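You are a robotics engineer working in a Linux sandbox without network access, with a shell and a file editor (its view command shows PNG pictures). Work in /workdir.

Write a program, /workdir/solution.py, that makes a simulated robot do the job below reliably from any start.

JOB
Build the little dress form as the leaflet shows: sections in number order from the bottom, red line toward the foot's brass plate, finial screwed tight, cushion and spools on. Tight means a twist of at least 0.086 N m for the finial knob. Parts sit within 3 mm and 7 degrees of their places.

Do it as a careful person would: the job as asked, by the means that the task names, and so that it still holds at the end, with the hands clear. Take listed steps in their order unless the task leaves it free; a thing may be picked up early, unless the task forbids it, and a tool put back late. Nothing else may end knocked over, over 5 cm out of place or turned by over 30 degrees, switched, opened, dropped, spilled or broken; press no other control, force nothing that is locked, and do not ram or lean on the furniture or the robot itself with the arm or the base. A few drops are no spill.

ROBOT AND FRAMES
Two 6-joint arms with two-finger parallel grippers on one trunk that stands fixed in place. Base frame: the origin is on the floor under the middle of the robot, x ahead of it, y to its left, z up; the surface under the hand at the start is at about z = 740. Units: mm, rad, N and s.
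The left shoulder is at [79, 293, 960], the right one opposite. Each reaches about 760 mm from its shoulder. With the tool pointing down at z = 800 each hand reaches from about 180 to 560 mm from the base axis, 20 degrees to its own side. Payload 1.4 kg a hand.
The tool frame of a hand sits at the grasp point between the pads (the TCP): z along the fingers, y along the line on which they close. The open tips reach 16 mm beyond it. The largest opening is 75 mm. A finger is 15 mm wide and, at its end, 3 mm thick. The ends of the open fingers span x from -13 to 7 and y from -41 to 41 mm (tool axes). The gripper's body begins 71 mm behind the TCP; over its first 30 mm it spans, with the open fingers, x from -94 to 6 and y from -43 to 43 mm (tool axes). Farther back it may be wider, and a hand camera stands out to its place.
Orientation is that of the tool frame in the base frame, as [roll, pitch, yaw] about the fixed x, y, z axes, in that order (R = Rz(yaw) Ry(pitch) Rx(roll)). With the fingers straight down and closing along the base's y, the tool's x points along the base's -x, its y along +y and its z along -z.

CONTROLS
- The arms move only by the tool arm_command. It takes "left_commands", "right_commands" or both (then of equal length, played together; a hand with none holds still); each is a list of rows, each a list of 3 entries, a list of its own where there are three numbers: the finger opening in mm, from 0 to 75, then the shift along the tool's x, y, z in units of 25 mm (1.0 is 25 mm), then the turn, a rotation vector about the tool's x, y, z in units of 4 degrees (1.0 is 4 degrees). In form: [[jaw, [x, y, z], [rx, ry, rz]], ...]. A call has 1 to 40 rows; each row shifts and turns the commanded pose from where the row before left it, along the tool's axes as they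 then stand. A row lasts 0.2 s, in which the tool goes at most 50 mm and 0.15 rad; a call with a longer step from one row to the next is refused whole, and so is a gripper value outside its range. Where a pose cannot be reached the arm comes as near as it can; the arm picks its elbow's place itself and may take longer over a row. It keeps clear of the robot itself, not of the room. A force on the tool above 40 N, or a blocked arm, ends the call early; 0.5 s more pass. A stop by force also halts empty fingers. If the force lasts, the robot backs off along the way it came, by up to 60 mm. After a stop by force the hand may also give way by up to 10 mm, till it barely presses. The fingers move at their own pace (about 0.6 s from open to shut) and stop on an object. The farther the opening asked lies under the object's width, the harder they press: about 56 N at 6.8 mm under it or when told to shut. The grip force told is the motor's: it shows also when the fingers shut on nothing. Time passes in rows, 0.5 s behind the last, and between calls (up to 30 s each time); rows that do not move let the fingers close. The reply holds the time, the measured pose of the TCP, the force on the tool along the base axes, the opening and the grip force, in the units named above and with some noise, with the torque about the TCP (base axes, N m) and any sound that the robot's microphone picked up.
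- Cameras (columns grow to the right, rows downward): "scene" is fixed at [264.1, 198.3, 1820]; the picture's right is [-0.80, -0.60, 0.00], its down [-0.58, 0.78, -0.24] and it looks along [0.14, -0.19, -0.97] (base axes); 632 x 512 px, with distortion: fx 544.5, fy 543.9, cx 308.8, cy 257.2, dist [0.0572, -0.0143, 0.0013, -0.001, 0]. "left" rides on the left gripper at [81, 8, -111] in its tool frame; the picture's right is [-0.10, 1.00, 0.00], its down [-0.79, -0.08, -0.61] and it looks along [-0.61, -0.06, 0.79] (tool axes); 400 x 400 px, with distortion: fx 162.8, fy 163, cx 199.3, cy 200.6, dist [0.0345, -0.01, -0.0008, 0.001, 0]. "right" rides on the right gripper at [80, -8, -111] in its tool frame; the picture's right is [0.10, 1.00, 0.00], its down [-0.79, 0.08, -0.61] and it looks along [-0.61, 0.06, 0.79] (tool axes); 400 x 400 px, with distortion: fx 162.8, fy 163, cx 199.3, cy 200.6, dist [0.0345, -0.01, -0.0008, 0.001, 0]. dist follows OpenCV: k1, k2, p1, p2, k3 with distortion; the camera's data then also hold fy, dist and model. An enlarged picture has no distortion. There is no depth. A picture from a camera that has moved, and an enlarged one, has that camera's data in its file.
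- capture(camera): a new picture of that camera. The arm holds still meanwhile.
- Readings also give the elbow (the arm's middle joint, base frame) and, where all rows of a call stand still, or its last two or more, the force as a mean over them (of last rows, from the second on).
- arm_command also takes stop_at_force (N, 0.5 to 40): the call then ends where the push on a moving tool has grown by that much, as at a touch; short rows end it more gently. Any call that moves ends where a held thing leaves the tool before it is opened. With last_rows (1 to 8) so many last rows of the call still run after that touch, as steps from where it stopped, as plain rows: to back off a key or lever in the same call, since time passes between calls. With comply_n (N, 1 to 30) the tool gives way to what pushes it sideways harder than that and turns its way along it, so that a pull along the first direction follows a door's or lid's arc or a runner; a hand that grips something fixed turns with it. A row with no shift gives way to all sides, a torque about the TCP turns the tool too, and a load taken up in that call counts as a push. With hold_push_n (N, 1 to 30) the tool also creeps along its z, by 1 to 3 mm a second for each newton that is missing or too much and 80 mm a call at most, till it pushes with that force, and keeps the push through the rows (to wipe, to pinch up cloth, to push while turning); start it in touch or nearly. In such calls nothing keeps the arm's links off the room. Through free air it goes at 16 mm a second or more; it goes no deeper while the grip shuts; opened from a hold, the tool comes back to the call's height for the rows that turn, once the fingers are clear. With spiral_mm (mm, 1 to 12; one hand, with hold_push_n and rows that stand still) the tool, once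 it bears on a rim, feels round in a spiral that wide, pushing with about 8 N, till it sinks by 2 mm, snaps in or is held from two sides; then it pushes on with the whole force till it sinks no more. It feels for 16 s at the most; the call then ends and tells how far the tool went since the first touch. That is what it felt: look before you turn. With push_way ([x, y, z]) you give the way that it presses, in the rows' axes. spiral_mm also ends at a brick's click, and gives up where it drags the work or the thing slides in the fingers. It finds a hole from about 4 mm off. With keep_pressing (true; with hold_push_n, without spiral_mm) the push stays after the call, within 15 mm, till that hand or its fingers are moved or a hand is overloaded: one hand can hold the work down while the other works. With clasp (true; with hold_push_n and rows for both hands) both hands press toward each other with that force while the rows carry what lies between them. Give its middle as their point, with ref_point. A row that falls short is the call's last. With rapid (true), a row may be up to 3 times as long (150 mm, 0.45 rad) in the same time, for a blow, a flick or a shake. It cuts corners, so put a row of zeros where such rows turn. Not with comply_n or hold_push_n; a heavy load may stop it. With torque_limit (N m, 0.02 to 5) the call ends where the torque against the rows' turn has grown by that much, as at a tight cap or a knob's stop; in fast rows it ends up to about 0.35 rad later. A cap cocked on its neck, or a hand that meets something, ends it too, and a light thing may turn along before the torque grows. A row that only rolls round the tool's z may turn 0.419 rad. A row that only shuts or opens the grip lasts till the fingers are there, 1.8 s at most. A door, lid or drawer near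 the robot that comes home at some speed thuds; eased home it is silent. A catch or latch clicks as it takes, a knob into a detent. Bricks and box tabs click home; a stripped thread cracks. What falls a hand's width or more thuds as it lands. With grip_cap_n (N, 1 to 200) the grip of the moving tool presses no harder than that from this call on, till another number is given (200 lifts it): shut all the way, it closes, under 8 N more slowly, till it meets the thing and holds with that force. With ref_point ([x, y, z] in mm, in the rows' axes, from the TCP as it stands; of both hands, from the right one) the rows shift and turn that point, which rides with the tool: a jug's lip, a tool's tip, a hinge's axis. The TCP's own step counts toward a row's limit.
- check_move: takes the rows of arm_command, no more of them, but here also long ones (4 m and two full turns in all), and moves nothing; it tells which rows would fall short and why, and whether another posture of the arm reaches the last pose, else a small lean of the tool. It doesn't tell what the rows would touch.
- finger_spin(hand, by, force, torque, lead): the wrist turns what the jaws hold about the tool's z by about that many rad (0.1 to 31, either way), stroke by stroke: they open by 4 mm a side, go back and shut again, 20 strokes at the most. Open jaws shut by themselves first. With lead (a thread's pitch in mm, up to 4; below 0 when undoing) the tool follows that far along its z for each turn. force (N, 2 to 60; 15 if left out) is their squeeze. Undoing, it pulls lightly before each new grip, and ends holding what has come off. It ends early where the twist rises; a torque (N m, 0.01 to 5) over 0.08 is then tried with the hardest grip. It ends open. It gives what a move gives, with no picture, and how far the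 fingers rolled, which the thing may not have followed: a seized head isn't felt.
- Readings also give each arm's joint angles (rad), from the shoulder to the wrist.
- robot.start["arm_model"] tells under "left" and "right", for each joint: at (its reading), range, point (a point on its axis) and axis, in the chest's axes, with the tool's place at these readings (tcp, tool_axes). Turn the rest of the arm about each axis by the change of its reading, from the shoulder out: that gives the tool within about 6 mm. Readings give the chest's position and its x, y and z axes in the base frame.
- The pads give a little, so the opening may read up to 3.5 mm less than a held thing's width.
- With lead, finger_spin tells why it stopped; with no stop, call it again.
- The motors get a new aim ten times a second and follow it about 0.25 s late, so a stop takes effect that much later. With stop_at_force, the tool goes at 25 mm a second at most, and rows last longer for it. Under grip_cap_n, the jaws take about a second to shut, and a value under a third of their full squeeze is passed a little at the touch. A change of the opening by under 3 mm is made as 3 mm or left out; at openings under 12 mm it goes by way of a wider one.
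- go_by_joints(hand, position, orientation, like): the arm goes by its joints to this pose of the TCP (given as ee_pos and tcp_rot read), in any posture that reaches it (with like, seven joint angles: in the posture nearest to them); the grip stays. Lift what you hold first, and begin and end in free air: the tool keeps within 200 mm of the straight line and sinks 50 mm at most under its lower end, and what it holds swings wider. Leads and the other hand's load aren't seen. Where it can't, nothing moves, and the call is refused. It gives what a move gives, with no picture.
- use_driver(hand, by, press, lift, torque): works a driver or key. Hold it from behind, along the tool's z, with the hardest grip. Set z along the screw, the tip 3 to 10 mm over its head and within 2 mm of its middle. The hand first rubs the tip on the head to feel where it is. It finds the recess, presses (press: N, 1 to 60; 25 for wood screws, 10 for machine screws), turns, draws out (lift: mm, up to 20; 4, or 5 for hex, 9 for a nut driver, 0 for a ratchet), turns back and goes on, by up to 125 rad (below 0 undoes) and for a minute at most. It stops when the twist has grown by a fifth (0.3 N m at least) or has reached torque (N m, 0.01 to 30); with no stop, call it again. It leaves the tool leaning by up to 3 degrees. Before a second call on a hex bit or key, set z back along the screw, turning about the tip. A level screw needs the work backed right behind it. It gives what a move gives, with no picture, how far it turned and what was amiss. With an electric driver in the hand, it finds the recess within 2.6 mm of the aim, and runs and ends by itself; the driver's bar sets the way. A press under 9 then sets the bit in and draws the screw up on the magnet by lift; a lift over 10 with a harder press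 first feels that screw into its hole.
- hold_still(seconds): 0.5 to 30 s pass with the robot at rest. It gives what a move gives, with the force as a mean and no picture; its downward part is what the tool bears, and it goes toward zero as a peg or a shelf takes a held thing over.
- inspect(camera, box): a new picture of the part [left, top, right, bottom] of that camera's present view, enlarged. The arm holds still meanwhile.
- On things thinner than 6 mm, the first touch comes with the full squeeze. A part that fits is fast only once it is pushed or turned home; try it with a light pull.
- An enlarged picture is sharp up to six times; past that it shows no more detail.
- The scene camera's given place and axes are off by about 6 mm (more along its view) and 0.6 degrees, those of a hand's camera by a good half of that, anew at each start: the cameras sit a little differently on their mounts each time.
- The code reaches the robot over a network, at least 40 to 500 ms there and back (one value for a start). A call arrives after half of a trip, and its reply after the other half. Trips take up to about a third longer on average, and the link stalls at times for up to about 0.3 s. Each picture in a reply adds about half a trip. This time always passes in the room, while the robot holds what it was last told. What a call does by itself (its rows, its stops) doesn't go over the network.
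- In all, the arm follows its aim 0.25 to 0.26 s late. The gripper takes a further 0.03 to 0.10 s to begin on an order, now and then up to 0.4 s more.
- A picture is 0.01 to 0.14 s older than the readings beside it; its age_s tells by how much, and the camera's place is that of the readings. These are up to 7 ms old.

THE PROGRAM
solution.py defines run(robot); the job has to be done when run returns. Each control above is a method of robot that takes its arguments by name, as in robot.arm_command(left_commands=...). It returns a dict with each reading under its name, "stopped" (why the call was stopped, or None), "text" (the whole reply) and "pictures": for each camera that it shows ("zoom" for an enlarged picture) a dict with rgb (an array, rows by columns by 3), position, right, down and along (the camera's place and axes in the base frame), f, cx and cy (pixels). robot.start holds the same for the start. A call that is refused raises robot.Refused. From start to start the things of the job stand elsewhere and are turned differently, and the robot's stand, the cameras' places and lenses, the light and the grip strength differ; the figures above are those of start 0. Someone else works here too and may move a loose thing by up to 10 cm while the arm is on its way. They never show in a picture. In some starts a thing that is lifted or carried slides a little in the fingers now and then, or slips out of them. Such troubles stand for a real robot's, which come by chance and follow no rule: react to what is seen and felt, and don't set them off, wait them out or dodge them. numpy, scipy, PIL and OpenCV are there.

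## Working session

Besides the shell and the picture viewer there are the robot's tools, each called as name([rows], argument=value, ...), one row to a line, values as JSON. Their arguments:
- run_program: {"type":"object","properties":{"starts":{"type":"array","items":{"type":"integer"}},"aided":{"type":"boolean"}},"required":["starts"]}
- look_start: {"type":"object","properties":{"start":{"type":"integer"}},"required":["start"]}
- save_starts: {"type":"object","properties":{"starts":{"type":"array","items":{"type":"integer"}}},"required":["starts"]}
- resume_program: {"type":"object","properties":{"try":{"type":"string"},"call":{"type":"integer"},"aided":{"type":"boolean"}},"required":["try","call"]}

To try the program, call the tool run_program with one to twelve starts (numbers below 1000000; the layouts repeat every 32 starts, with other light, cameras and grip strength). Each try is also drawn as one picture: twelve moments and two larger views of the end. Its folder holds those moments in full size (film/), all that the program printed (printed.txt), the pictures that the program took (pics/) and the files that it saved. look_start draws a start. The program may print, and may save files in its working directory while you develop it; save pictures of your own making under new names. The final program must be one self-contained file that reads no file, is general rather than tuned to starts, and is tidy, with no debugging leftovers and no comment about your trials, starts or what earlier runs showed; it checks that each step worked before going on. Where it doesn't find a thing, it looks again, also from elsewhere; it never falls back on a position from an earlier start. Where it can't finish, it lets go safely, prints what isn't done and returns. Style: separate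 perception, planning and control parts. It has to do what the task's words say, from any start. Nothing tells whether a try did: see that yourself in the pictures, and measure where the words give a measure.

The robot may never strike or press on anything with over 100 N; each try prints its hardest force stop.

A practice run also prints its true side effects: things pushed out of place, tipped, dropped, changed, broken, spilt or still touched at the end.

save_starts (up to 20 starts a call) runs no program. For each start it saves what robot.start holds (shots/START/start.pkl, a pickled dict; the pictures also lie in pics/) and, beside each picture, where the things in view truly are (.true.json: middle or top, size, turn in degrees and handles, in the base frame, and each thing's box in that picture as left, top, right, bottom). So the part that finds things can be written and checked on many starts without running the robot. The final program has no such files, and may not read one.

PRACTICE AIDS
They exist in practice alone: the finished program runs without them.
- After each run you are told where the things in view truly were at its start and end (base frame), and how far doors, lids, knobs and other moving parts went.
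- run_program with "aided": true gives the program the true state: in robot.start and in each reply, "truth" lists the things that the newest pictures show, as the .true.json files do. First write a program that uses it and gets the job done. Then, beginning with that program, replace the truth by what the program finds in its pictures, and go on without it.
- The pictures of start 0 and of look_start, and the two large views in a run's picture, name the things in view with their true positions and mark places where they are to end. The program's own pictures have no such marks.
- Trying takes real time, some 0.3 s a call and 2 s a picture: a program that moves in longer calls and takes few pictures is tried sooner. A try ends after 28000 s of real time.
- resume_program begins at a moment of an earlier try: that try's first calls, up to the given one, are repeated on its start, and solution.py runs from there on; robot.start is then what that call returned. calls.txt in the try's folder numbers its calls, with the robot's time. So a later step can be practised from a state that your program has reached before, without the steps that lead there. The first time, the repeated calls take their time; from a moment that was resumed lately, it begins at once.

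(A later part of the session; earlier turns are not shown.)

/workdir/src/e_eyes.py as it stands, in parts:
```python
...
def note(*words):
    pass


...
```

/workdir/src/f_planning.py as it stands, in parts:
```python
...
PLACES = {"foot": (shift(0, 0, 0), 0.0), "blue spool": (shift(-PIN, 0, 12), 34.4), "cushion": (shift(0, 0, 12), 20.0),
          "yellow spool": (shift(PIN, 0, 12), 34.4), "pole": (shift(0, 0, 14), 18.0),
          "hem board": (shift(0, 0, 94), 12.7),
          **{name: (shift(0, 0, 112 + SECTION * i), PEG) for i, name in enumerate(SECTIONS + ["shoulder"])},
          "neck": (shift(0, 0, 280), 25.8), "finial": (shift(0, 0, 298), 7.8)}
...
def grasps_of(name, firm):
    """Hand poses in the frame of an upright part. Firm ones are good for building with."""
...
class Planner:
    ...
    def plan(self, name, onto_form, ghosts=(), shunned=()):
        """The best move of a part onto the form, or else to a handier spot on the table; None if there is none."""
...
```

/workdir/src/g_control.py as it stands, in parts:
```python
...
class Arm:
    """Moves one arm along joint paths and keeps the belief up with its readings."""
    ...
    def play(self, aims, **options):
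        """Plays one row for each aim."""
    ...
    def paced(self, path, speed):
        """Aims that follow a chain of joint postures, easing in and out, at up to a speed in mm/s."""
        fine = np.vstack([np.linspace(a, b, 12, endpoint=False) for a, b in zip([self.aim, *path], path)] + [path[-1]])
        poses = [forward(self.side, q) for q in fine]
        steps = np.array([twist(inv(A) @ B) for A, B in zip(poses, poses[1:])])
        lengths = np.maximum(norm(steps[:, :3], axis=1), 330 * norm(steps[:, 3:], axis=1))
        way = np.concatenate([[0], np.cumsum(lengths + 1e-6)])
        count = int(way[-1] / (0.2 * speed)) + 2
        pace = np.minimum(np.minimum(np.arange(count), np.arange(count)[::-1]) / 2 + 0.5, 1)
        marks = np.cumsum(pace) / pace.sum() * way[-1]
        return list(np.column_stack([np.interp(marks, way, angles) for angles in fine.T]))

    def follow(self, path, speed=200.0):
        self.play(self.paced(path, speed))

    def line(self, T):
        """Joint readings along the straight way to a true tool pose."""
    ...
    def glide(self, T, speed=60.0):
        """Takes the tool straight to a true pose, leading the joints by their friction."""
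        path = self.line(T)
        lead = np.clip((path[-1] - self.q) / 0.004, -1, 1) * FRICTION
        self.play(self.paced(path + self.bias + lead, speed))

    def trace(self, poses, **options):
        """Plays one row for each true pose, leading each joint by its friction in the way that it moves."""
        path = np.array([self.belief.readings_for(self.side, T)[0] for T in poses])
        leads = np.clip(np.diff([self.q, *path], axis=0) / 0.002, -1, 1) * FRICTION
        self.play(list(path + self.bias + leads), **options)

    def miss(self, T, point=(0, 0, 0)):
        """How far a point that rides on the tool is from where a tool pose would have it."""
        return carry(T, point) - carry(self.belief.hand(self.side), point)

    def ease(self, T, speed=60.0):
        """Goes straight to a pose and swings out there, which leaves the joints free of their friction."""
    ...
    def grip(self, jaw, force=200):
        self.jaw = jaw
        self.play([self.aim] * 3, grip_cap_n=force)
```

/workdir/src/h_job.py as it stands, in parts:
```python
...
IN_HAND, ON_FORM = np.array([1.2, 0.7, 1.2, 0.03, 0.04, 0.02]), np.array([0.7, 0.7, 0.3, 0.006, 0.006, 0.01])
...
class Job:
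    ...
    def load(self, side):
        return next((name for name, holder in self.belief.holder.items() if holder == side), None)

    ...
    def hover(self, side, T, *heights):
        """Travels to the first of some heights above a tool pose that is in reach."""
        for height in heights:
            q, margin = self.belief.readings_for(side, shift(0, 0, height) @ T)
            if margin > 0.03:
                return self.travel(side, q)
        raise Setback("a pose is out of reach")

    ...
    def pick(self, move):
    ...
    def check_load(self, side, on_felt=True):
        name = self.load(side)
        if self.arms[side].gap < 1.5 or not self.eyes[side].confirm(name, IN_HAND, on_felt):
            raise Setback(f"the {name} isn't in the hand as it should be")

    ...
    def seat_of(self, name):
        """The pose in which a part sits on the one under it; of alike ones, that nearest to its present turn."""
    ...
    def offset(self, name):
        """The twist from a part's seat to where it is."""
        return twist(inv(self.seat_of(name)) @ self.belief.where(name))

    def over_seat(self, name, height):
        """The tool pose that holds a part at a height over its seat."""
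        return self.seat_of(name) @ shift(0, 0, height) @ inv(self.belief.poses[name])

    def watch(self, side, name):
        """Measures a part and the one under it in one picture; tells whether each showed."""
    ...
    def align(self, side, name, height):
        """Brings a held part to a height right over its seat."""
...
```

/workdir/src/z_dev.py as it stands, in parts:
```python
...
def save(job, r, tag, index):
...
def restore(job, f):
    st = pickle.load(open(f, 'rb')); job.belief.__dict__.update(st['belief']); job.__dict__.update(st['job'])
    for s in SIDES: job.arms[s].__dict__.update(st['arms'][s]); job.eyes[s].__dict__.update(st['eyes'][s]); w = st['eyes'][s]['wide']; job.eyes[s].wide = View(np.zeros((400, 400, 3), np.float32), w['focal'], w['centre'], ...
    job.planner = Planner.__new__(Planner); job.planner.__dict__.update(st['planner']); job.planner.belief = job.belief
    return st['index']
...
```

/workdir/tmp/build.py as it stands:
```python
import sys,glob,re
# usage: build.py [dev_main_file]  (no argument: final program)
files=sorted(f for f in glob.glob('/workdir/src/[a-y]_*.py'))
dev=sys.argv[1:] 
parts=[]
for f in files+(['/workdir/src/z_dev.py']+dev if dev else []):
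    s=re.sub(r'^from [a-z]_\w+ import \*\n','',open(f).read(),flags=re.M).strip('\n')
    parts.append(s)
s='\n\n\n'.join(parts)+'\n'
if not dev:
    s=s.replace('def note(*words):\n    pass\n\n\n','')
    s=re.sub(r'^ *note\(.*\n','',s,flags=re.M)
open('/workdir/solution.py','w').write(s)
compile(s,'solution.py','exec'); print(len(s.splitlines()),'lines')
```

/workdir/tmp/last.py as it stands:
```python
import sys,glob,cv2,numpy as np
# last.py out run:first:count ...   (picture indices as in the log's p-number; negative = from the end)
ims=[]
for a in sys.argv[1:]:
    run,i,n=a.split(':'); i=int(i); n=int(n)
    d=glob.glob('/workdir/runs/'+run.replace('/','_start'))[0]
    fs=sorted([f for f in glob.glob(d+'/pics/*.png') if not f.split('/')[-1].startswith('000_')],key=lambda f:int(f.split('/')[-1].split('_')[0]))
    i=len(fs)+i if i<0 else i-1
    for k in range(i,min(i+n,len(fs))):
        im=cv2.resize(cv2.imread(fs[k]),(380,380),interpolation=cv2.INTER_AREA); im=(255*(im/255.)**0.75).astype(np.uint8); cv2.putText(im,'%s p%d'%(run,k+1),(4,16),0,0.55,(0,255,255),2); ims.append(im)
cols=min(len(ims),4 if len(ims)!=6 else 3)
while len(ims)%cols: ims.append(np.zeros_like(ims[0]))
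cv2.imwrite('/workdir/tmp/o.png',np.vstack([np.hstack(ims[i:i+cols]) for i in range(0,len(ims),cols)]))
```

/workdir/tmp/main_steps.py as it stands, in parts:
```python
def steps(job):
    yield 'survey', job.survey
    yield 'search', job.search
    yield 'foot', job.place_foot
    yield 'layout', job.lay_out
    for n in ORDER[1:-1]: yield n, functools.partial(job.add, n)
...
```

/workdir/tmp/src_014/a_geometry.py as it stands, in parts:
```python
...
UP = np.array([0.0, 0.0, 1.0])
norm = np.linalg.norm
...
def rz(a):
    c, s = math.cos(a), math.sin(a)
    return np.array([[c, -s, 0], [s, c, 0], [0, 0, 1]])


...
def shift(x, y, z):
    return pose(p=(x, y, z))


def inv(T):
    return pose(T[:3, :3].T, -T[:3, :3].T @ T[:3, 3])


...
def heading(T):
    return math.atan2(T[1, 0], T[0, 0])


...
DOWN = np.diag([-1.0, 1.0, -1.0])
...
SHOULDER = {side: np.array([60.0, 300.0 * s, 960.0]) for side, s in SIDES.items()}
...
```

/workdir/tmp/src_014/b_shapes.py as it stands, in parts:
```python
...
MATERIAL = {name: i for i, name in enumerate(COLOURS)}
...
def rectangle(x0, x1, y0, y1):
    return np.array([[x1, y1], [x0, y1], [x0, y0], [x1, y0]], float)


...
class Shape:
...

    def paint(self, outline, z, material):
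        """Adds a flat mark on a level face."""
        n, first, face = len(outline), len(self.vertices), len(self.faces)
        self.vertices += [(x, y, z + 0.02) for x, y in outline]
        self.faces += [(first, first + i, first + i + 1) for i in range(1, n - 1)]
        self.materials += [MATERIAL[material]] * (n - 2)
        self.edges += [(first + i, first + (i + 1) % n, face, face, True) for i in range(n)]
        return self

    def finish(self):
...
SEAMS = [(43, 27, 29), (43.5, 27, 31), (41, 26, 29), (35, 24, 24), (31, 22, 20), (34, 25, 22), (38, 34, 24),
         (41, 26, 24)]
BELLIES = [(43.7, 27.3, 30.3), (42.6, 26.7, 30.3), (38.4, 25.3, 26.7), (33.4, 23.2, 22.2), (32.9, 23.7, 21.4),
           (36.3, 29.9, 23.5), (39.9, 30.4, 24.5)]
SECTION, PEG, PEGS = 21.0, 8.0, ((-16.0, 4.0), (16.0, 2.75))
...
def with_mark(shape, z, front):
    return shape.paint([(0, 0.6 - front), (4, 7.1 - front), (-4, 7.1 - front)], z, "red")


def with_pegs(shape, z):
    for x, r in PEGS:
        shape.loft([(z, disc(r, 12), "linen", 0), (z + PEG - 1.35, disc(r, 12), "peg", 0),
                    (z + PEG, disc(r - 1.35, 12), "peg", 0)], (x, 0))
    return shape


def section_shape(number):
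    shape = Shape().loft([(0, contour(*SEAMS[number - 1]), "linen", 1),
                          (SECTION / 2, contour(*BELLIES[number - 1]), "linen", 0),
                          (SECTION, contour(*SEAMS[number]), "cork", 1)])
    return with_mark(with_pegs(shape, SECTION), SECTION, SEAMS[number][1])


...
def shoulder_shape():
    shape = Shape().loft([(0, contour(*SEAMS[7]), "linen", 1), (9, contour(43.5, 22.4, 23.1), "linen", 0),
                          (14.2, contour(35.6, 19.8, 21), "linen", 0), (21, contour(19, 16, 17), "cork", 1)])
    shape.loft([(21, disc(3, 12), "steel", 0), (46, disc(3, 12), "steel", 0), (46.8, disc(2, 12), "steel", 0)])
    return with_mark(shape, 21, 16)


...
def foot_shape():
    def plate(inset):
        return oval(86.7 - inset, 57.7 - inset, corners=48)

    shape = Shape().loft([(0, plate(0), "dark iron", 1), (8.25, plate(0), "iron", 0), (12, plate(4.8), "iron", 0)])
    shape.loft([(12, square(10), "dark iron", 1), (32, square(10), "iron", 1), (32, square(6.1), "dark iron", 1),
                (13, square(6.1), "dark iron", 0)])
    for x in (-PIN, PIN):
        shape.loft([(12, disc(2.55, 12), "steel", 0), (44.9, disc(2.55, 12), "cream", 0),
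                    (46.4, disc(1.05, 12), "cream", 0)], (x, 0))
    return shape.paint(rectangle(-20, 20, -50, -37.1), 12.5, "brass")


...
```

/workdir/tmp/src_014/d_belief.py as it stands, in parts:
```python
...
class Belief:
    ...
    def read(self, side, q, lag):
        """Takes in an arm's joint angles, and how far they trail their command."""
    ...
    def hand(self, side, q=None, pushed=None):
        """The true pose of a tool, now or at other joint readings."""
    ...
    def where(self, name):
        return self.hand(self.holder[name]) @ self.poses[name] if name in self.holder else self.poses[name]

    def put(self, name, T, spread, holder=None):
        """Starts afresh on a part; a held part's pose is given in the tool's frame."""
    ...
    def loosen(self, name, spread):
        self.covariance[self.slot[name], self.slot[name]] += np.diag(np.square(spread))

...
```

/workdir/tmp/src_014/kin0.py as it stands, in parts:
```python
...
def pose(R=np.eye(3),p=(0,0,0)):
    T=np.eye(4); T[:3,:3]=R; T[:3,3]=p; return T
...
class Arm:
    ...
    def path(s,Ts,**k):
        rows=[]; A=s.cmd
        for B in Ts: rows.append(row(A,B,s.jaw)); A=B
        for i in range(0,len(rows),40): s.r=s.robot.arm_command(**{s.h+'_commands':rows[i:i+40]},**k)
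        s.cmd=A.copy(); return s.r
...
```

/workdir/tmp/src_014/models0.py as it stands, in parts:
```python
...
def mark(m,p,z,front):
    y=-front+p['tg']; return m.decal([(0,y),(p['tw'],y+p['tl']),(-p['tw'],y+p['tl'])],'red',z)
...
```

View /workdir/tmp/o.png

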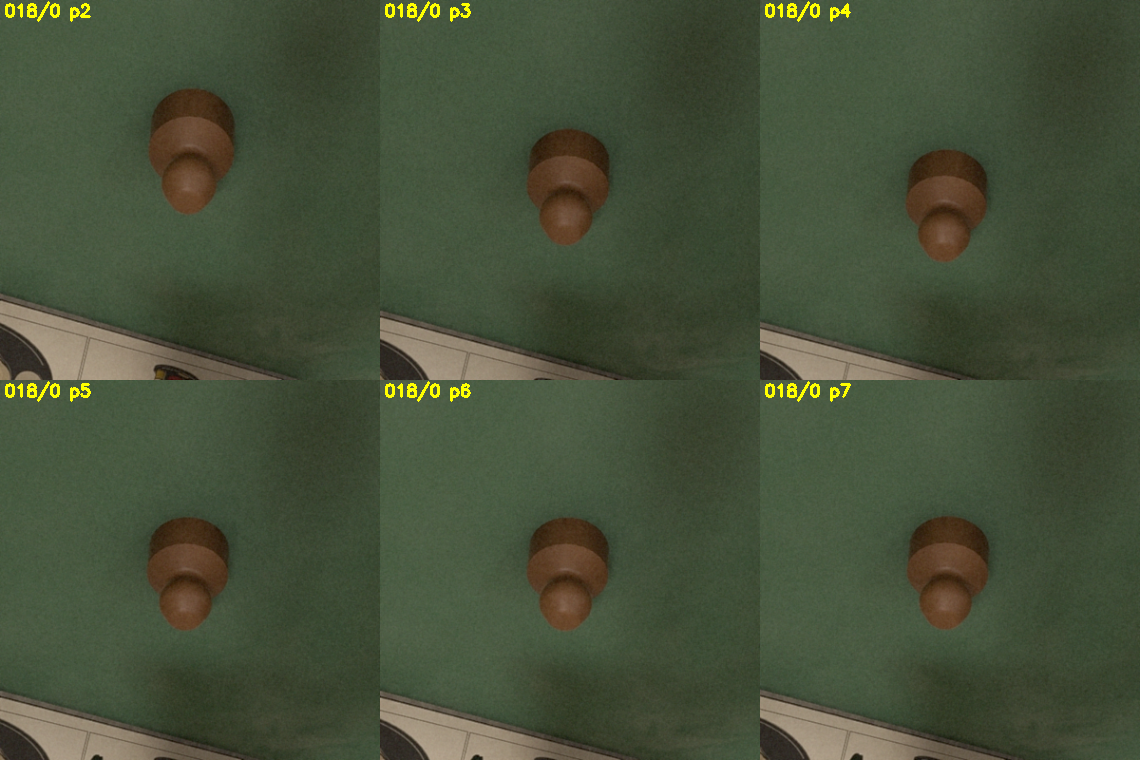

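```bash
cd /workdir; python3 - <<'E'
p='src/g_control.py'; s=open(p).read()
s=s.replace('''        lengths = np.maximum(norm(steps[:, :3], axis=1), 330 * norm(steps[:, 3:], axis=1))
''','''        lengths = np.max([norm(steps[:, :3], axis=1), 330 * norm(steps[:, 3:], axis=1),
                          280 * abs(np.diff(fine, axis=0)).max(1)], 0)
''')
s=s.replace('''        count = int(way[-1] / (0.2 * speed)) + 2
        pace = np.minimum(np.minimum(np.arange(count), np.arange(count)[::-1]) / 2 + 0.5, 1)
''','''        ramp = 2 + int(speed / 80)
        count = int(way[-1] / (0.2 * speed)) + ramp
        pace = np.minimum((np.minimum(np.arange(count), np.arange(count)[::-1]) + 1) / ramp, 1)
''')
s=s.replace('''        self.play(self.paced(path, speed))

    def line''','''        self.play(self.paced(path, speed) + [path[-1]] * 2)

    def line''')
open(p,'w').write(s)
E
cat > tmp/main_fin.py <<'E'
def tell(r, tag):
    note('TRUTH', tag, [(t['name'][:6], t['centre'], t['yaw'], t['tilt'], t['foot_top_z']) for t in r.last_truth if t['name'][:5] in ('finia', 'shoul', 'neck ', 'iron ')].__repr__())
def dev_main(job, r):
    restore(job, '/workdir/runs/017_start0/ck_0590_neck.pkl'); r.n = 590
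    global TILTS
    name = 'finial'; belief = job.belief
    TILTS = (0.58, 0.68); grasps_of.cache_clear()
    move = job.planner.plan(name, True)
    job.pick(move)
    side = move.side; arm = job.arms[side]; entry = PLACES[name][1]; eye = job.eyes[side]
    b = math.atan2(*(belief.where('shoulder')[:2, 3] - SHOULDER[side][:2])[::-1])
    T = move.target @ inv(belief.poses[name]); az = heading(T @ pose(DOWN))
    job.hover(side, move.target @ pose(rz(b + 0.75 - az)) @ inv(belief.poses[name]), entry + 20, entry + 12)
    job.check_load(side, False)
    belief.loosen('shoulder', ON_FORM * 2)
    note(job.watch(side, name))
    job.align(side, name, entry + 4)
    tell(r, 'aligned'); save(job, r, 'aligned', 0)
    for h in (entry + 1, entry - 1.5, entry - 4):
        arm.glide(job.over_seat(name, h), 20); job.watch(side, name)
        note('down', h, job.offset(name) * [1, 1, 1, 57, 57, 57], arm.force, r.log[-2][2][side + '_torque']); tell(r, h)
    for stroke in range(4):
        seat = job.seat_of(name); G = inv(belief.poses[name]); h = job.offset(name)[2] - (2 if stroke == 0 else 0)
        for part in range(4):
            poses = [seat @ shift(0, 0, h) @ pose(rz(-0.075 * (5 * part + k + 1))) @ G for k in range(5)]
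            arm.trace(poses); miss = arm.miss(poses[-1], belief.poses[name][:3, 3]); tq = r.log[-1][2][side + '_torque']
            job.watch(side, name)
            note('turn', part, 'miss', miss, job.offset(name) * [1, 1, 1, 57, 57, 57], arm.force, str(tq)); tell(r, stroke)
        now = belief.where(name).copy()
        arm.grip(44); belief.put(name, now, ON_FORM * 2)
        job.watch(side, name); note('open', job.offset(name) * [1, 1, 1, 57, 57, 57]); tell(r, 'open')
        h = job.offset(name)[2]
        arm.trace([seat @ shift(0, 0, h) @ pose(rz(-0.125 * k)) @ G for k in range(11, -1, -1)])
        T = seat @ shift(0, 0, h) @ G
        arm.ease(T); job.watch(side, name); note('back', arm.miss(T), job.offset(name) * [1, 1, 1, 57, 57, 57]); tell(r, 'back')
        arm.grip(0, 10); belief.put(name, inv(belief.hand(side)) @ belief.where(name) @ pose(rz(heading(inv(belief.where(name)) @ seat))), IN_HAND, side)
        job.watch(side, name); note('shut', arm.gap, job.offset(name) * [1, 1, 1, 57, 57, 57]); tell(r, 'shut')
    arm.grip(44); arm.glide(shift(0, 0, 15) @ belief.hand(side))
E
python3 tmp/build.py tmp/main_fin.py
```

```text
1891 lines
```

resume_program(try="017_start0", call=590, aided=true)

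```text
start 0: the program ran to its end; ended at 1400 s after 87 calls; force stops 0; side effects: none; picture: runs/019_start0/film.png
truly, at the start (base frame, mm): iron foot middle [544.0, 72.0, 763.0], turned -90.0 degrees; pin cushion ring middle [523.0, 288.0, 750.0], turned -89.0 degrees; turned pole middle [451.0, 446.0, 786.0], turned 109.0 degrees; hem board middle [398.0, 20.0, 753.0], turned -178.0 degrees; hem section middle [514.0, -302.0, 754.0], turned -16.0 degrees; hip section middle [393.0, 153.0, 754.0], turned -154.0 degrees; seat section middle [400.0, -126.0, 755.0], turned -91.0 degrees; belly section middle [528.0, 429.0, 754.0], turned 45.0 degrees; waist section middle [370.0, -339.0, 754.0], turned 126.0 degrees; rib section middle [411.0, 285.0, 754.0], turned -62.0 degrees; bust section middle [666.0, -321.0, 754.0], turned 105.0 degrees; shoulder section middle [494.0, -173.0, 763.0], turned 70.0 degrees; neck piece middle [331.0, -183.0, 749.0], turned -70.0 degrees; short thread spool middle [404.0, -207.0, 756.0], turned -54.0 degrees; short thread spool middle [632.0, -236.0, 756.0], turned -86.0 degrees; finial knob middle [635.0, -25.0, 754.0], turned -107.0 degrees
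truly, at the end (base frame, mm): iron foot middle [357.0, -17.0, 763.0], turned -90.0 degrees; pin cushion ring middle [358.0, -18.0, 762.0], turned -167.0 degrees; hem board middle [358.0, -17.0, 847.0], turned -96.0 degrees; hem section middle [359.0, -18.0, 866.0], turned -96.0 degrees; hip section middle [359.0, -17.0, 887.0], turned -97.0 degrees; seat section middle [359.0, -18.0, 908.0], turned -99.0 degrees; belly section middle [357.0, -18.0, 929.0], turned -100.0 degrees; waist section middle [356.0, -18.0, 950.0], turned -101.0 degrees; rib section middle [352.0, -17.0, 971.0], turned -102.0 degrees; bust section middle [352.0, -17.0, 992.0], turned -103.0 degrees; shoulder section middle [356.0, -19.0, 1022.0], turned -104.0 degrees; neck piece middle [357.0, -19.0, 1028.0], turned -113.0 degrees; short thread spool middle [358.0, 45.0, 768.0], turned 10.0 degrees; finial knob middle [357.0, -19.0, 1056.0], turned -31.0 degrees; pearl middle [438.0, 547.0, 750.0], turned -90.0 degrees; short diamond point middle [448.0, 660.0, 788.0], turned -90.0 degrees
```

```bash
cd /workdir; grep -v "measure.*True" runs/019_start0/log.txt | sed "s/('iron f[^)]*)//" | cut -c1-250
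```

```text
[c590 p0 t1265] plan finial True right 3.68 0.68 
[c594 p2 t1276] settle [ 0.2 -1.2 -2.1] 
[c595 p2 t1280] settle [-1.8  1.  -0.4] 
[c597 p3 t1281] at [2.2 1.4 0.7] 
[c598 p3 t1286] settle [ 2.2 -3.5  0.3] 
[c599 p3 t1290] settle [ 0.1 -0.5 -0.6] 
[c600 p3 t1293] gripped finial gap 26.80 width 28.00 force [-0.4 -1.2  0.4] moved [-1.7  1.8 -1.4] 
[c602 p4 t1295] lifted finial gap 26.80 force [ 0.   0.4 -1.3] slid [ 0.   0.1 -0.7 -0.6  1.1  0. ] 
[c605 p6 t1301] [True, True] 
[c607 p7 t1306] align [True, True] [ 0.1  1.3 12.  -0.1 -0.1 -0. ] 
[c609 p8 t1310] align [True, True] [-0.5  0.4 11.4  0.1  0.3 -0. ] 
[c609 p8 t1310] TRUTH aligned [, ('should', [358.0, -17.0, 1022.0], -89.0, 0, [998.0, 1045.0]), ('neck p', [359.0, -17.0, 1028.0], -98.0, 0, [1019.0, 1037.0]), ('finial', [359.0, -17.0, 1063.0], -48.0, 0, [1049.0, 1077.0])] 
[c611 p9 t1312] down 8.80 [ 0.2  0.1  9.8 -0.1  0.  -0. ] [ 1.3 -0.9  0.4] [0.02, -0.02, -0.01] 
[c611 p9 t1312] TRUTH 8.80 [, ('should', [358.0, -17.0, 1022.0], -89.0, 0, [998.0, 1045.0]), ('neck p', [359.0, -17.0, 1028.0], -98.0, 0, [1019.0, 1037.0]), ('finial', [359.0, -17.0, 1061.0], -48.0, 1, [1047.0, 1076.0])] 
[c613 p10 t1314] down 6.30 [-0.2  0.   7.5 -0.   0.1 -0. ] [1.4 1.  1.1] [-0.02, 0.02, -0.02] 
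[c613 p10 t1314] TRUTH 6.30 [, ('should', [358.0, -17.0, 1022.0], -89.0, 0, [998.0, 1045.0]), ('neck p', [359.0, -17.0, 1028.0], -98.0, 0, [1019.0, 1037.0]), ('finial', [359.0, -17.0, 1059.0], -48.0, 1, [1045.0, 1073.0])] 
[c615 p11 t1316] down 3.80 [-0.5  0.1  5.9  0.1  0.1  0. ] [1.5 1.  1.4] [-0.02, 0.02, 0.01] 
[c615 p11 t1316] TRUTH 3.80 [, ('should', [358.0, -17.0, 1022.0], -89.0, 1, [998.0, 1046.0]), ('neck p', [359.0, -17.0, 1028.0], -98.0, 1, [1019.0, 1038.0]), ('finial', [359.0, -17.0, 1057.0], -48.0, 1, [1043.0, 1072.0])] 
[c617 p12 t1318] turn 0 miss [ 1.   0.1 -2.1] [-0.6 -0.5  6.5  0.3 -0.6  0. ] [0.7 1.6 1. ] [0.02, 0.03, 0.05] 
[c617 p12 t1318] TRUTH 0 [, ('should', [359.0, -18.0, 1022.0], -94.0, 1, [998.0, 1046.0]), ('neck p', [360.0, -19.0, 1029.0], -104.0, 1, [1019.0, 1038.0]), ('finial', [360.0, -19.0, 1058.0], -70.0, 1, [1043.0, 1072.0])] 
[c619 p13 t1320] measure shoulder q=0.39 n=73 px=0.29 False 1.32  chi=0
[c619 p13 t1320] turn 1 miss [ 0.7 -0.1 -1.6] [ 0.1 -0.1  6.1  0.  -0.3 -0. ] [1.7 0.5 3. ] [-0.06, 0.1, 0.06] 
[c619 p13 t1320] TRUTH 0 [, ('should', [359.0, -17.0, 1022.0], -99.0, 0, [998.0, 1046.0]), ('neck p', [360.0, -18.0, 1028.0], -108.0, 0, [1019.0, 1038.0]), ('finial', [360.0, -18.0, 1057.0], -91.0, 0, [1043.0, 1071.0])] 
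[c621 p14 t1322] turn 2 miss [-2.4 -1.5 -2. ] [ 1.   0.4  5.6  0.3  0.4 -0. ] [ 0.  -1.4 -1.1] [0.08, -0.05, 0.01] 
[c621 p14 t1322] TRUTH 0 [, ('should', [361.0, -17.0, 1022.0], -99.0, 1, [998.0, 1046.0]), ('neck p', [362.0, -17.0, 1028.0], -108.0, 1, [1019.0, 1038.0]), ('finial', [362.0, -17.0, 1057.0], -113.0, 1, [1043.0, 1071.0])] 
[c623 p15 t1324] measure shoulder q=0.36 n=77 px=0.27 False 1.37  chi=0
[c623 p15 t1324] turn 3 miss [-2.1 -0.6 -1.9] [ 1.5  0.1  5.7 -0.   0.4  0. ] [-1.3 -2.4 -2. ] [0.0, -0.1, 0.08] 
[c623 p15 t1324] TRUTH 0 [, ('should', [361.0, -17.0, 1022.0], -99.0, 1, [998.0, 1046.0]), ('neck p', [362.0, -18.0, 1028.0], -109.0, 1, [1019.0, 1038.0]), ('finial', [362.0, -18.0, 1057.0], -134.0, 1, [1043.0, 1071.0])] 
[c625 p16 t1325] open [-0.6  0.2  5.9 -0.5 -0.2  0. ] 
[c625 p16 t1325] TRUTH open [, ('should', [357.0, -18.0, 1022.0], -99.0, 0, [998.0, 1045.0]), ('neck p', [358.0, -18.0, 1028.0], -108.0, 0, [1019.0, 1037.0]), ('finial', [358.0, -18.0, 1057.0], -134.0, 0, [1043.0, 1071.0])] 
[c628 p17 t1333] measure shoulder q=0.40 n=58 px=0.30 False 1.14  chi=1
[c628 p17 t1333] back [ 0.6  0.2 -0.4] [-0.4  0.2  5.8 -0.5  0.3  0. ] 
[c628 p17 t1333] TRUTH back [, ('should', [357.0, -18.0, 1022.0], -99.0, 0, [998.0, 1045.0]), ('neck p', [358.0, -18.0, 1028.0], -108.0, 0, [1019.0, 1037.0]), ('finial', [358.0, -18.0, 1057.0], -134.0, 0, [1043.0, 1071.0])] 
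[c630 p18 t1336] shut 27.30 [ 0.2 -0.2  5.7  1.1  1.1 -0. ] 
[c630 p18 t1336] TRUTH shut [, ('should', [358.0, -18.0, 1022.0], -99.0, 0, [998.0, 1045.0]), ('neck p', [358.0, -18.0, 1028.0], -108.0, 0, [1019.0, 1037.0]), ('finial', [359.0, -18.0, 1057.0], -134.0, 0, [1043.0, 1071.0])] 
[c632 p19 t1338] turn 0 miss [ 0.9  0.9 -0.4] [-1.  -0.9  6.8  0.5 -0.3  0. ] [2.2 1.8 1.4] [0.0, 0.04, 0.03] 
[c632 p19 t1338] TRUTH 1 [, ('should', [357.0, -19.0, 1022.0], -100.0, 1, [998.0, 1046.0]), ('neck p', [358.0, -19.0, 1029.0], -109.0, 1, [1020.0, 1038.0]), ('finial', [358.0, -19.0, 1057.0], -155.0, 1, [1043.0, 1072.0])] 
[c634 p20 t1340] turn 1 miss [ 0.6  1.2 -0.3] [-0.9 -0.8  6.6  0.3 -0.2  0. ] [ 0.1 -1.1  0.9] [0.04, 0.03, 0.06] 
[c634 p20 t1340] TRUTH 1 [, ('should', [357.0, -19.0, 1022.0], -102.0, 1, [998.0, 1046.0]), ('neck p', [358.0, -20.0, 1029.0], -111.0, 1, [1020.0, 1038.0]), ('finial', [358.0, -20.0, 1057.0], -177.0, 1, [1043.0, 1072.0])] 
[c636 p21 t1342] turn 2 miss [-1.6 -0.3  0.3] [ 0.7  0.3  5.5  0.   0.4 -0. ] [-2.2 -1.9  0.3] [0.07, -0.06, 0.06] 
[c636 p21 t1342] TRUTH 1 [, ('should', [359.0, -18.0, 1022.0], -102.0, 1, [998.0, 1046.0]), ('neck p', [360.0, -18.0, 1028.0], -111.0, 1, [1019.0, 1037.0]), ('finial', [360.0, -18.0, 1057.0], 161.0, 1, [1043.0, 1071.0])] 
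[c638 p22 t1344] turn 3 miss [-0.8 -0.1  0.3] [-0.5 -0.   5.9 -0.7  0.7  0. ] [-1.  -1.3 -0.3] [-0.01, -0.02, 0.03] 
[c638 p22 t1344] TRUTH 1 [, ('should', [358.0, -19.0, 1022.0], -102.0, 0, [998.0, 1045.0]), ('neck p', [359.0, -19.0, 1028.0], -111.0, 0, [1019.0, 1037.0]), ('finial', [359.0, -19.0, 1057.0], 140.0, 0, [1043.0, 1071.0])] 
[c640 p23 t1346] open [-0.9 -0.1  6.  -0.9  0.3  0. ] 
[c640 p23 t1346] TRUTH open [, ('should', [357.0, -19.0, 1022.0], -102.0, 0, [998.0, 1045.0]), ('neck p', [357.0, -19.0, 1028.0], -111.0, 0, [1019.0, 1037.0]), ('finial', [358.0, -19.0, 1057.0], 140.0, 0, [1043.0, 1071.0])] 
[c643 p24 t1353] measure shoulder q=0.40 n=65 px=0.30 False 1.10  chi=1
[c643 p24 t1353] back [0.2 0.1 0.3] [-0.8 -0.   5.9 -0.7  0.8  0. ] 
[c643 p24 t1353] TRUTH back [, ('should', [357.0, -19.0, 1022.0], -102.0, 0, [998.0, 1045.0]), ('neck p', [357.0, -19.0, 1028.0], -111.0, 0, [1019.0, 1037.0]), ('finial', [358.0, -19.0, 1057.0], 140.0, 0, [1043.0, 1071.0])] 
[c645 p25 t1356] shut 27.50 [ 0.5 -0.3  5.4  1.4  0.9 -0. ] 
[c645 p25 t1356] TRUTH shut [, ('should', [357.0, -19.0, 1022.0], -102.0, 0, [998.0, 1045.0]), ('neck p', [358.0, -19.0, 1028.0], -111.0, 0, [1019.0, 1037.0]), ('finial', [359.0, -19.0, 1057.0], 140.0, 0, [1043.0, 1071.0])] 
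[c647 p26 t1358] turn 0 miss [-0.3  0.8 -0.6] [-0.6 -0.6  6.2  0.1 -0.5  0. ] [2.1 0.5 1.3] [-0.03, 0.06, 0.03] 
[c647 p26 t1358] TRUTH 2 [, ('should', [358.0, -19.0, 1022.0], -102.0, 1, [998.0, 1047.0]), ('neck p', [359.0, -20.0, 1029.0], -111.0, 1, [1019.0, 1038.0]), ('finial', [358.0, -20.0, 1057.0], 119.0, 1, [1043.0, 1072.0])] 
[c649 p27 t1360] turn 1 miss [0.7 0.1 0.3] [-0.8 -0.5  6.2  0.1 -0.1 -0. ] [-0.7 -0.3  0. ] [0.02, 0.04, 0.04] 
[c649 p27 t1360] TRUTH 2 [, ('should', [356.0, -19.0, 1022.0], -103.0, 0, [998.0, 1046.0]), ('neck p', [357.0, -19.0, 1028.0], -112.0, 0, [1019.0, 1038.0]), ('finial', [357.0, -19.0, 1057.0], 98.0, 0, [1043.0, 1071.0])] 
[c651 p28 t1362] turn 2 miss [-2.1 -1.2 -0.5] [0.4 0.2 5.4 0.1 0.4 0. ] [-0.7 -1.  -0.2] [0.02, 0.04, 0.07] 
[c651 p28 t1362] TRUTH 2 [, ('should', [358.0, -18.0, 1022.0], -104.0, 1, [998.0, 1046.0]), ('neck p', [359.0, -18.0, 1028.0], -113.0, 1, [1019.0, 1037.0]), ('finial', [360.0, -18.0, 1057.0], 76.0, 1, [1042.0, 1071.0])] 
[c653 p29 t1364] turn 3 miss [-0.5 -0.5  0.6] [-0.5 -0.1  5.6 -0.5  0.6 -0. ] [-0.5 -1.4 -0.6] [0.03, 0.01, 0.07] 
[c653 p29 t1364] TRUTH 2 [, ('should', [357.0, -18.0, 1022.0], -104.0, 0, [998.0, 1045.0]), ('neck p', [358.0, -19.0, 1028.0], -113.0, 0, [1019.0, 1037.0]), ('finial', [359.0, -19.0, 1057.0], 54.0, 0, [1042.0, 1071.0])] 
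[c655 p30 t1366] open [-1.  -0.3  5.8 -0.6  0.4 -0. ] 
[c655 p30 t1366] TRUTH open [, ('should', [356.0, -18.0, 1022.0], -104.0, 0, [998.0, 1045.0]), ('neck p', [357.0, -19.0, 1028.0], -113.0, 0, [1019.0, 1037.0]), ('finial', [357.0, -19.0, 1056.0], 55.0, 0, [1042.0, 1070.0])] 
[c658 p31 t1373] back [-0.  -0.7 -0.7] [ 0.1  0.6  4.9 -0.6  0.8  0. ] 
[c658 p31 t1373] TRUTH back [, ('should', [356.0, -18.0, 1022.0], -104.0, 0, [998.0, 1045.0]), ('neck p', [357.0, -19.0, 1028.0], -113.0, 0, [1019.0, 1037.0]), ('finial', [357.0, -19.0, 1056.0], 55.0, 0, [1042.0, 1070.0])] 
[c660 p32 t1376] shut 27.40 [ 1.3  0.5  4.6  0.9 -0.  -0. ] 
[c660 p32 t1376] TRUTH shut [, ('should', [357.0, -18.0, 1022.0], -103.0, 0, [998.0, 1045.0]), ('neck p', [358.0, -19.0, 1028.0], -113.0, 0, [1019.0, 1037.0]), ('finial', [358.0, -19.0, 1056.0], 55.0, 0, [1042.0, 1070.0])] 
[c662 p33 t1378] turn 0 miss [ 0.9  1.  -0.1] [-0.9 -0.7  6.   0.1 -0.5  0. ] [2.1 0.4 1.1] [-0.07, 0.02, 0.03] 
[c662 p33 t1378] TRUTH 3 [, ('should', [356.0, -21.0, 1022.0], -104.0, 1, [998.0, 1047.0]), ('neck p', [357.0, -21.0, 1029.0], -113.0, 1, [1019.0, 1038.0]), ('finial', [357.0, -21.0, 1057.0], 34.0, 1, [1043.0, 1071.0])] 
[c664 p34 t1380] turn 1 miss [ 0.   0.3 -0.5] [-0.6 -0.4  5.7 -0.1 -0.2  0. ] [-0.8 -0.8  0.1] [-0.04, 0.01, 0.03] 
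[c664 p34 t1380] TRUTH 3 [, ('should', [356.0, -20.0, 1022.0], -104.0, 0, [998.0, 1046.0]), ('neck p', [357.0, -20.0, 1028.0], -113.0, 0, [1019.0, 1038.0]), ('finial', [357.0, -20.0, 1057.0], 12.0, 0, [1042.0, 1071.0])] 
[c666 p35 t1382] turn 2 miss [-2.  -0.6 -0.4] [ 0.3  0.3  5.   0.2 -0.3 -0. ] [-0.9 -1.9 -0.2] [0.04, -0.02, 0.05] 
[c666 p35 t1382] TRUTH 3 [, ('should', [358.0, -19.0, 1022.0], -105.0, 0, [998.0, 1045.0]), ('neck p', [359.0, -19.0, 1028.0], -114.0, 0, [1019.0, 1037.0]), ('finial', [359.0, -19.0, 1056.0], -10.0, 0, [1042.0, 1070.0])] 
[c668 p36 t1384] turn 3 miss [-1.4 -0.2  0.2] [ 0.   0.1  5.1  0.2 -0.1  0. ] [-1.  -1.8 -0.5] [-0.05, -0.04, 0.06] 
[c668 p36 t1384] TRUTH 3 [, ('should', [358.0, -19.0, 1022.0], -105.0, 0, [998.0, 1046.0]), ('neck p', [359.0, -19.0, 1028.0], -114.0, 0, [1019.0, 1037.0]), ('finial', [359.0, -20.0, 1056.0], -31.0, 1, [1042.0, 1070.0])] 
[c670 p37 t1386] open [-0.4 -0.1  5.1  0.2 -0.3 -0. ] 
[c670 p37 t1386] TRUTH open [, ('should', [356.0, -19.0, 1022.0], -104.0, 0, [998.0, 1045.0]), ('neck p', [357.0, -19.0, 1028.0], -113.0, 0, [1019.0, 1037.0]), ('finial', [357.0, -19.0, 1056.0], -31.0, 0, [1042.0, 1070.0])] 
[c673 p38 t1394] back [-0.5 -0.5  0.2] [-0.1  0.1  4.8 -0.1 -0.1 -0. ] 
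[c673 p38 t1394] TRUTH back [, ('should', [356.0, -19.0, 1022.0], -104.0, 0, [998.0, 1045.0]), ('neck p', [357.0, -19.0, 1028.0], -113.0, 0, [1019.0, 1037.0]), ('finial', [357.0, -19.0, 1056.0], -31.0, 0, [1042.0, 1070.0])] 
[c675 p39 t1397] shut 27.70 [ 0.4  0.1  4.9  0.7 -0.6 -0. ] 
[c675 p39 t1397] TRUTH shut [, ('should', [357.0, -19.0, 1022.0], -104.0, 0, [998.0, 1046.0]), ('neck p', [358.0, -19.0, 1028.0], -113.0, 0, [1019.0, 1038.0]), ('finial', [358.0, -19.0, 1056.0], -31.0, 1, [1042.0, 1071.0])] 
[c677 p39 t1400] cpu 2.20 
```

```bash
cd /workdir
cat > tmp/yaws.py <<'E'
import pickle,sys
L=pickle.load(open('/workdir/runs/%s/log.pkl'%sys.argv[1].replace('/','_start'),'rb'))
N=['iron f','turned','hem bo','hem se','hip se','seat s','belly ','waist ','rib se','bust s','should','neck p','finial']
print('    ',' '.join(N)); last=None
for i,(name,k,r) in enumerate(L):
    if name in('inspect','capture') and r.get('truth'):
        d={t['name'][:6]:t for t in r['truth']}
        row=' '.join('%6d'%d[n]['yaw'] if n in d else '      ' for n in N)
        if row!=last: print('%4d'%i,row)
        last=row
E
python3 tmp/yaws.py 019/0; python3 tmp/last.py 019/0:15:4
```

```text
     iron f turned hem bo hem se hip se seat s belly  waist  rib se bust s should neck p finial
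   2    -90      0    -88    -88    -89    -88    -89    -89    -89    -89    -89    -98   -107
   3    -90           -88    -88    -89    -88    -89                  -89    -89          -107
  12    -90           -88    -88    -89    -88    -89                  -89    -89          -108
  14    -90           -88    -88    -89    -88    -89                  -89    -89    -98    -48
  15    -90           -88    -88    -89    -88    -89           -89    -89    -89    -98    -48
  27    -90           -91    -91    -91    -91    -91           -92    -93    -94   -104    -70
  29    -90           -92    -92    -92    -93    -94           -97    -98    -99   -108    -91
  31    -90           -92    -92    -93    -93    -94           -97    -98    -99   -108   -113
  33    -90           -93    -93    -93    -93    -95           -97    -98    -99   -109   -134
  35    -90           -92    -93    -93    -93    -95                  -98    -99   -108   -134
  38    -90           -92    -93    -93    -93    -95           -97    -98    -99   -108   -134
  40    -90           -92    -93    -93    -93    -94           -97    -98    -99   -108   -134
  42    -90           -94    -94    -94    -95    -96           -98    -99   -100   -109   -155
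  44    -90           -94    -94    -95    -96    -97           -99   -100   -102   -111   -177
  46    -90           -94    -95    -95    -96    -97          -100   -101   -102   -111    161
  48    -90           -95    -95    -95    -96    -97          -100   -101   -102   -111    140
  55    -90           -94    -95    -95    -96    -97           -99   -101   -102   -111    140
  57    -90           -95    -95    -95    -96    -98          -100   -101   -102   -111    119
  59    -90           -95    -95    -96    -97    -98          -100   -102   -103   -112     98
  61    -90           -95    -96    -97    -98    -99   -100   -101   -103   -104   -113     76
  63    -90           -95    -96    -97    -98    -99          -102   -103   -104   -113     54
  65    -90           -95    -96    -97    -98    -99          -101   -103   -104   -113     55
  70    -90           -95    -96    -97    -98    -99          -101   -102   -103   -113     55
  72    -90           -95    -96    -97    -98    -99          -102   -103   -104   -113     34
  74    -90           -95    -96    -97    -98    -99   -101   -102   -103   -104   -113     12
  76    -90           -96    -96    -97    -99   -100   -101   -102   -103   -105   -114    -10
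  78    -90           -96    -96    -97    -99   -100          -102   -103   -105   -114    -31
  80    -90           -96    -96    -97    -99   -100          -102   -103   -104   -113    -31
```

View /workdir/tmp/o.png

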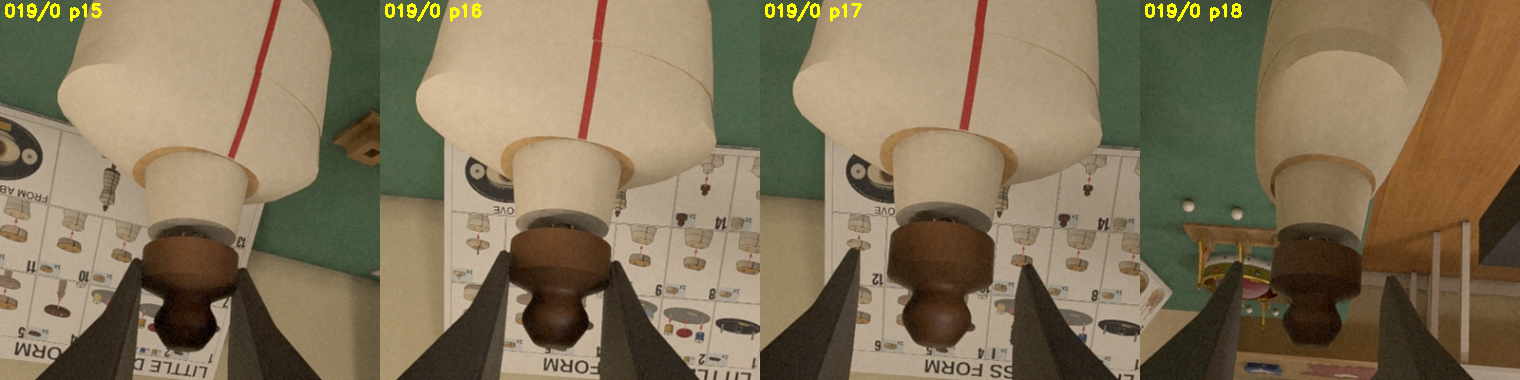

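```bash
cd /workdir; python3 - <<'E'
import json,glob
for s in range(16):
    t=json.load(open(glob.glob('shots/%d/pics/*scene.true.json'%s)[0]))
    t=t if isinstance(t,list) else t.get('things',t)
    print(s,[(x['centre'][:2],x['yaw']) for x in t if x['name']=='iron foot'],end=' | ')
E
python3 - <<'E'
p='/workdir/src/b_shapes.py'; s=open(p).read()
s=s.replace('''    def paint(self, outline, z, material):
        """Adds a flat mark on a level face."""
        n, first, face = len(outline), len(self.vertices), len(self.faces)
        self.vertices += [(x, y, z + 0.02) for x, y in outline]
        self.faces += [(first, first + i, first + i + 1) for i in range(1, n - 1)]
        self.materials += [MATERIAL[material]] * (n - 2)
        self.edges += [(first + i, first + (i + 1) % n, face, face, True) for i in range(n)]
        return self
''','''    def paint(self, corners, material):
        """Adds a flat mark."""
        n, first, face = len(corners), len(self.vertices), len(self.faces)
        self.vertices += corners
        self.faces += [(first, first + i, first + i + 1) for i in range(1, n - 1)]
        self.materials += [MATERIAL[material]] * (n - 2)
        self.edges += [(first + i, first + (i + 1) % n, face, face, True) for i in range(n)]
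        return self
''')
s=s.replace('''    return shape.paint([(0, 0.6 - front), (4, 7.1 - front), (-4, 7.1 - front)], z, "red")
''','''    return shape.paint([(x, y - front, z + 0.02) for x, y in ((0, 0.6), (4, 7.1), (-4, 7.1))], "red")


def with_line(shape, *ridge):
    """Draws the red line up the front, through points (z, front)."""
    for low, high in zip(ridge, ridge[1:]):
        shape.paint([(x, -0.1 - front, z) for x, (z, front) in ((-0.9, low), (0.9, low), (0.9, high), (-0.9, high))], "red")
    return shape
''')
s=s.replace('''    return with_mark(with_pegs(shape, SECTION), SECTION, SEAMS[number][1])''','''    with_line(shape, (0, SEAMS[number - 1][1]), (SECTION / 2, BELLIES[number - 1][1]), (SECTION, SEAMS[number][1]))
    return with_mark(with_pegs(shape, SECTION), SECTION, SEAMS[number][1])''')
s=s.replace('''    return with_mark(shape, 21, 16)''','''    return with_mark(with_line(shape, (0, SEAMS[7][1]), (9, 22.4), (14.2, 19.8), (21, 16)), 21, 16)''')
s=s.replace('''shape.paint(rectangle(-20, 20, -50, -37.1), 12.5, "brass")''','''shape.paint([(x, y, 12.5) for x, y in rectangle(-20, 20, -50, -37.1)], "brass")''')
open(p,'w').write(s)
E
cat > tmp/main_fin.py <<'E'
def tell(r, tag):
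    d = {t['name'][:6]: t for t in r.last_truth}
    note('TRUTH', tag, ' '.join('%s' % int(d[n]['yaw']) if n in d else '.' for n in ['iron f','turned','hem bo','hem se','hip se','seat s','belly ','waist ','rib se','bust s','should','neck p','finial']), [d[n]['centre'] for n in ('iron f', 'should', 'finial') if n in d].__repr__())
def dev_main(job, r):
    restore(job, '/workdir/runs/019_start0/ck_0609_aligned.pkl'); r.n = 609
    name = 'finial'; belief = job.belief; side = belief.holder[name]
    arm = job.arms[side]; entry = PLACES[name][1]; eye = job.eyes[side]
    b = math.atan2(*(belief.where('shoulder')[:2, 3] - SHOULDER[side][:2])[::-1])
    for h in (entry - 1.5, entry - 4):
        arm.glide(job.over_seat(name, h), 20)
    job.watch(side, name)
    G = inv(belief.poses[name]); G = pose(rz(-heading(G @ pose(DOWN)))) @ G
    def at(az, h): return pose(rz(az), job.seat_of(name)[:3, 3] + UP * h) @ G
    h = 5.0
    for stroke in range(30):
        try:
            arm.trace([at(b + 0.75 - 0.075 * (k + 1), h) for k in range(20)], torque_limit=0.15)
        except Setback as e:
            note('STOP', e)
        last = r.log[-1][2]
        job.watch(side, name)
        note('turn', stroke, job.offset(name)[:3], arm.force, str(last[side + '_torque'])); tell(r, stroke)
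        if arm.stopped: break
        now = belief.where(name).copy()
        arm.grip(44); belief.put(name, now, ON_FORM * 2)
        arm.trace([at(b + 0.75 - 0.125 * k, h) for k in range(11, -1, -1)])
        arm.ease(at(b + 0.75, h)); job.watch(side, name); h = job.offset(name)[2]
        note('back', arm.miss(at(b + 0.75, h)), h)
        if stroke in (20, 22): save(job, r, 'near', h)
        arm.grip(0, 12); belief.put(name, inv(belief.hand(side)) @ belief.where(name), IN_HAND, side)
    save(job, r, 'tight', 0)
E
python3 tmp/build.py tmp/main_fin.py
```

```text
0 [([544.0, 72.0], -90.0)] | 1 [([609.0, -149.0], -173.0)] | 2 [([502.0, 49.0], -92.0)] | 3 [([473.0, -121.0], -87.0)] | 4 [([496.0, -53.0], -90.0)] | 5 [([500.0, -123.0], -90.0)] | 6 [([484.0, 47.0], -82.0)] | 7 [([658.0, -201.0], -6.0)] | 8 [([517.0, -151.0], 156.0)] | 9 [([527.0, 38.0], -175.0)] | 10 [([472.0, -129.0], -100.0)] | 11 [([556.0, -71.0], -179.0)] | 12 [([514.0, 27.0], -85.0)] | 13 [([524.0, 93.0], -80.0)] | 14 [([565.0, -91.0], -85.0)] | 15 [([531.0, -8.0], 169.0)] | 1892 lines
```

resume_program(try="019_start0", call=609, aided=true)

```text
start 0: the program ran to its end; ended at 1799 s after 201 calls; force stops 0; side effects: form finial is still touched; picture: runs/020_start0/film.png
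truly, at the start (base frame, mm): iron foot middle [544.0, 72.0, 763.0], turned -90.0 degrees; pin cushion ring middle [523.0, 288.0, 750.0], turned -89.0 degrees; turned pole middle [451.0, 446.0, 786.0], turned 109.0 degrees; hem board middle [398.0, 20.0, 753.0], turned -178.0 degrees; hem section middle [514.0, -302.0, 754.0], turned -16.0 degrees; hip section middle [393.0, 153.0, 754.0], turned -154.0 degrees; seat section middle [400.0, -126.0, 755.0], turned -91.0 degrees; belly section middle [528.0, 429.0, 754.0], turned 45.0 degrees; waist section middle [370.0, -339.0, 754.0], turned 126.0 degrees; rib section middle [411.0, 285.0, 754.0], turned -62.0 degrees; bust section middle [666.0, -321.0, 754.0], turned 105.0 degrees; shoulder section middle [494.0, -173.0, 763.0], turned 70.0 degrees; neck piece middle [331.0, -183.0, 749.0], turned -70.0 degrees; short thread spool middle [404.0, -207.0, 756.0], turned -54.0 degrees; short thread spool middle [632.0, -236.0, 756.0], turned -86.0 degrees; finial knob middle [635.0, -25.0, 754.0], turned -107.0 degrees
truly, at the end (base frame, mm): iron foot middle [357.0, -17.0, 763.0], turned -90.0 degrees; pin cushion ring middle [358.0, -18.0, 762.0], turned -167.0 degrees; hem board middle [361.0, -17.0, 848.0], turned -92.0 degrees; hem section middle [363.0, -17.0, 867.0], turned -93.0 degrees; hip section middle [365.0, -17.0, 888.0], turned -94.0 degrees; seat section middle [367.0, -17.0, 909.0], turned -95.0 degrees; belly section middle [367.0, -17.0, 930.0], turned -96.0 degrees; waist section middle [368.0, -17.0, 950.0], turned -97.0 degrees; rib section middle [366.0, -17.0, 972.0], turned -98.0 degrees; bust section middle [369.0, -16.0, 993.0], turned -99.0 degrees; shoulder section middle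 [375.0, -17.0, 1022.0], turned -99.0 degrees; neck piece middle [377.0, -17.0, 1028.0], turned -107.0 degrees; short thread spool middle [358.0, 45.0, 768.0], turned 10.0 degrees; finial knob middle [379.0, -17.0, 1051.0], turned -65.0 degrees; pearl middle [438.0, 547.0, 750.0], turned -90.0 degrees; short diamond point middle [448.0, 660.0, 788.0], turned -90.0 degrees
```

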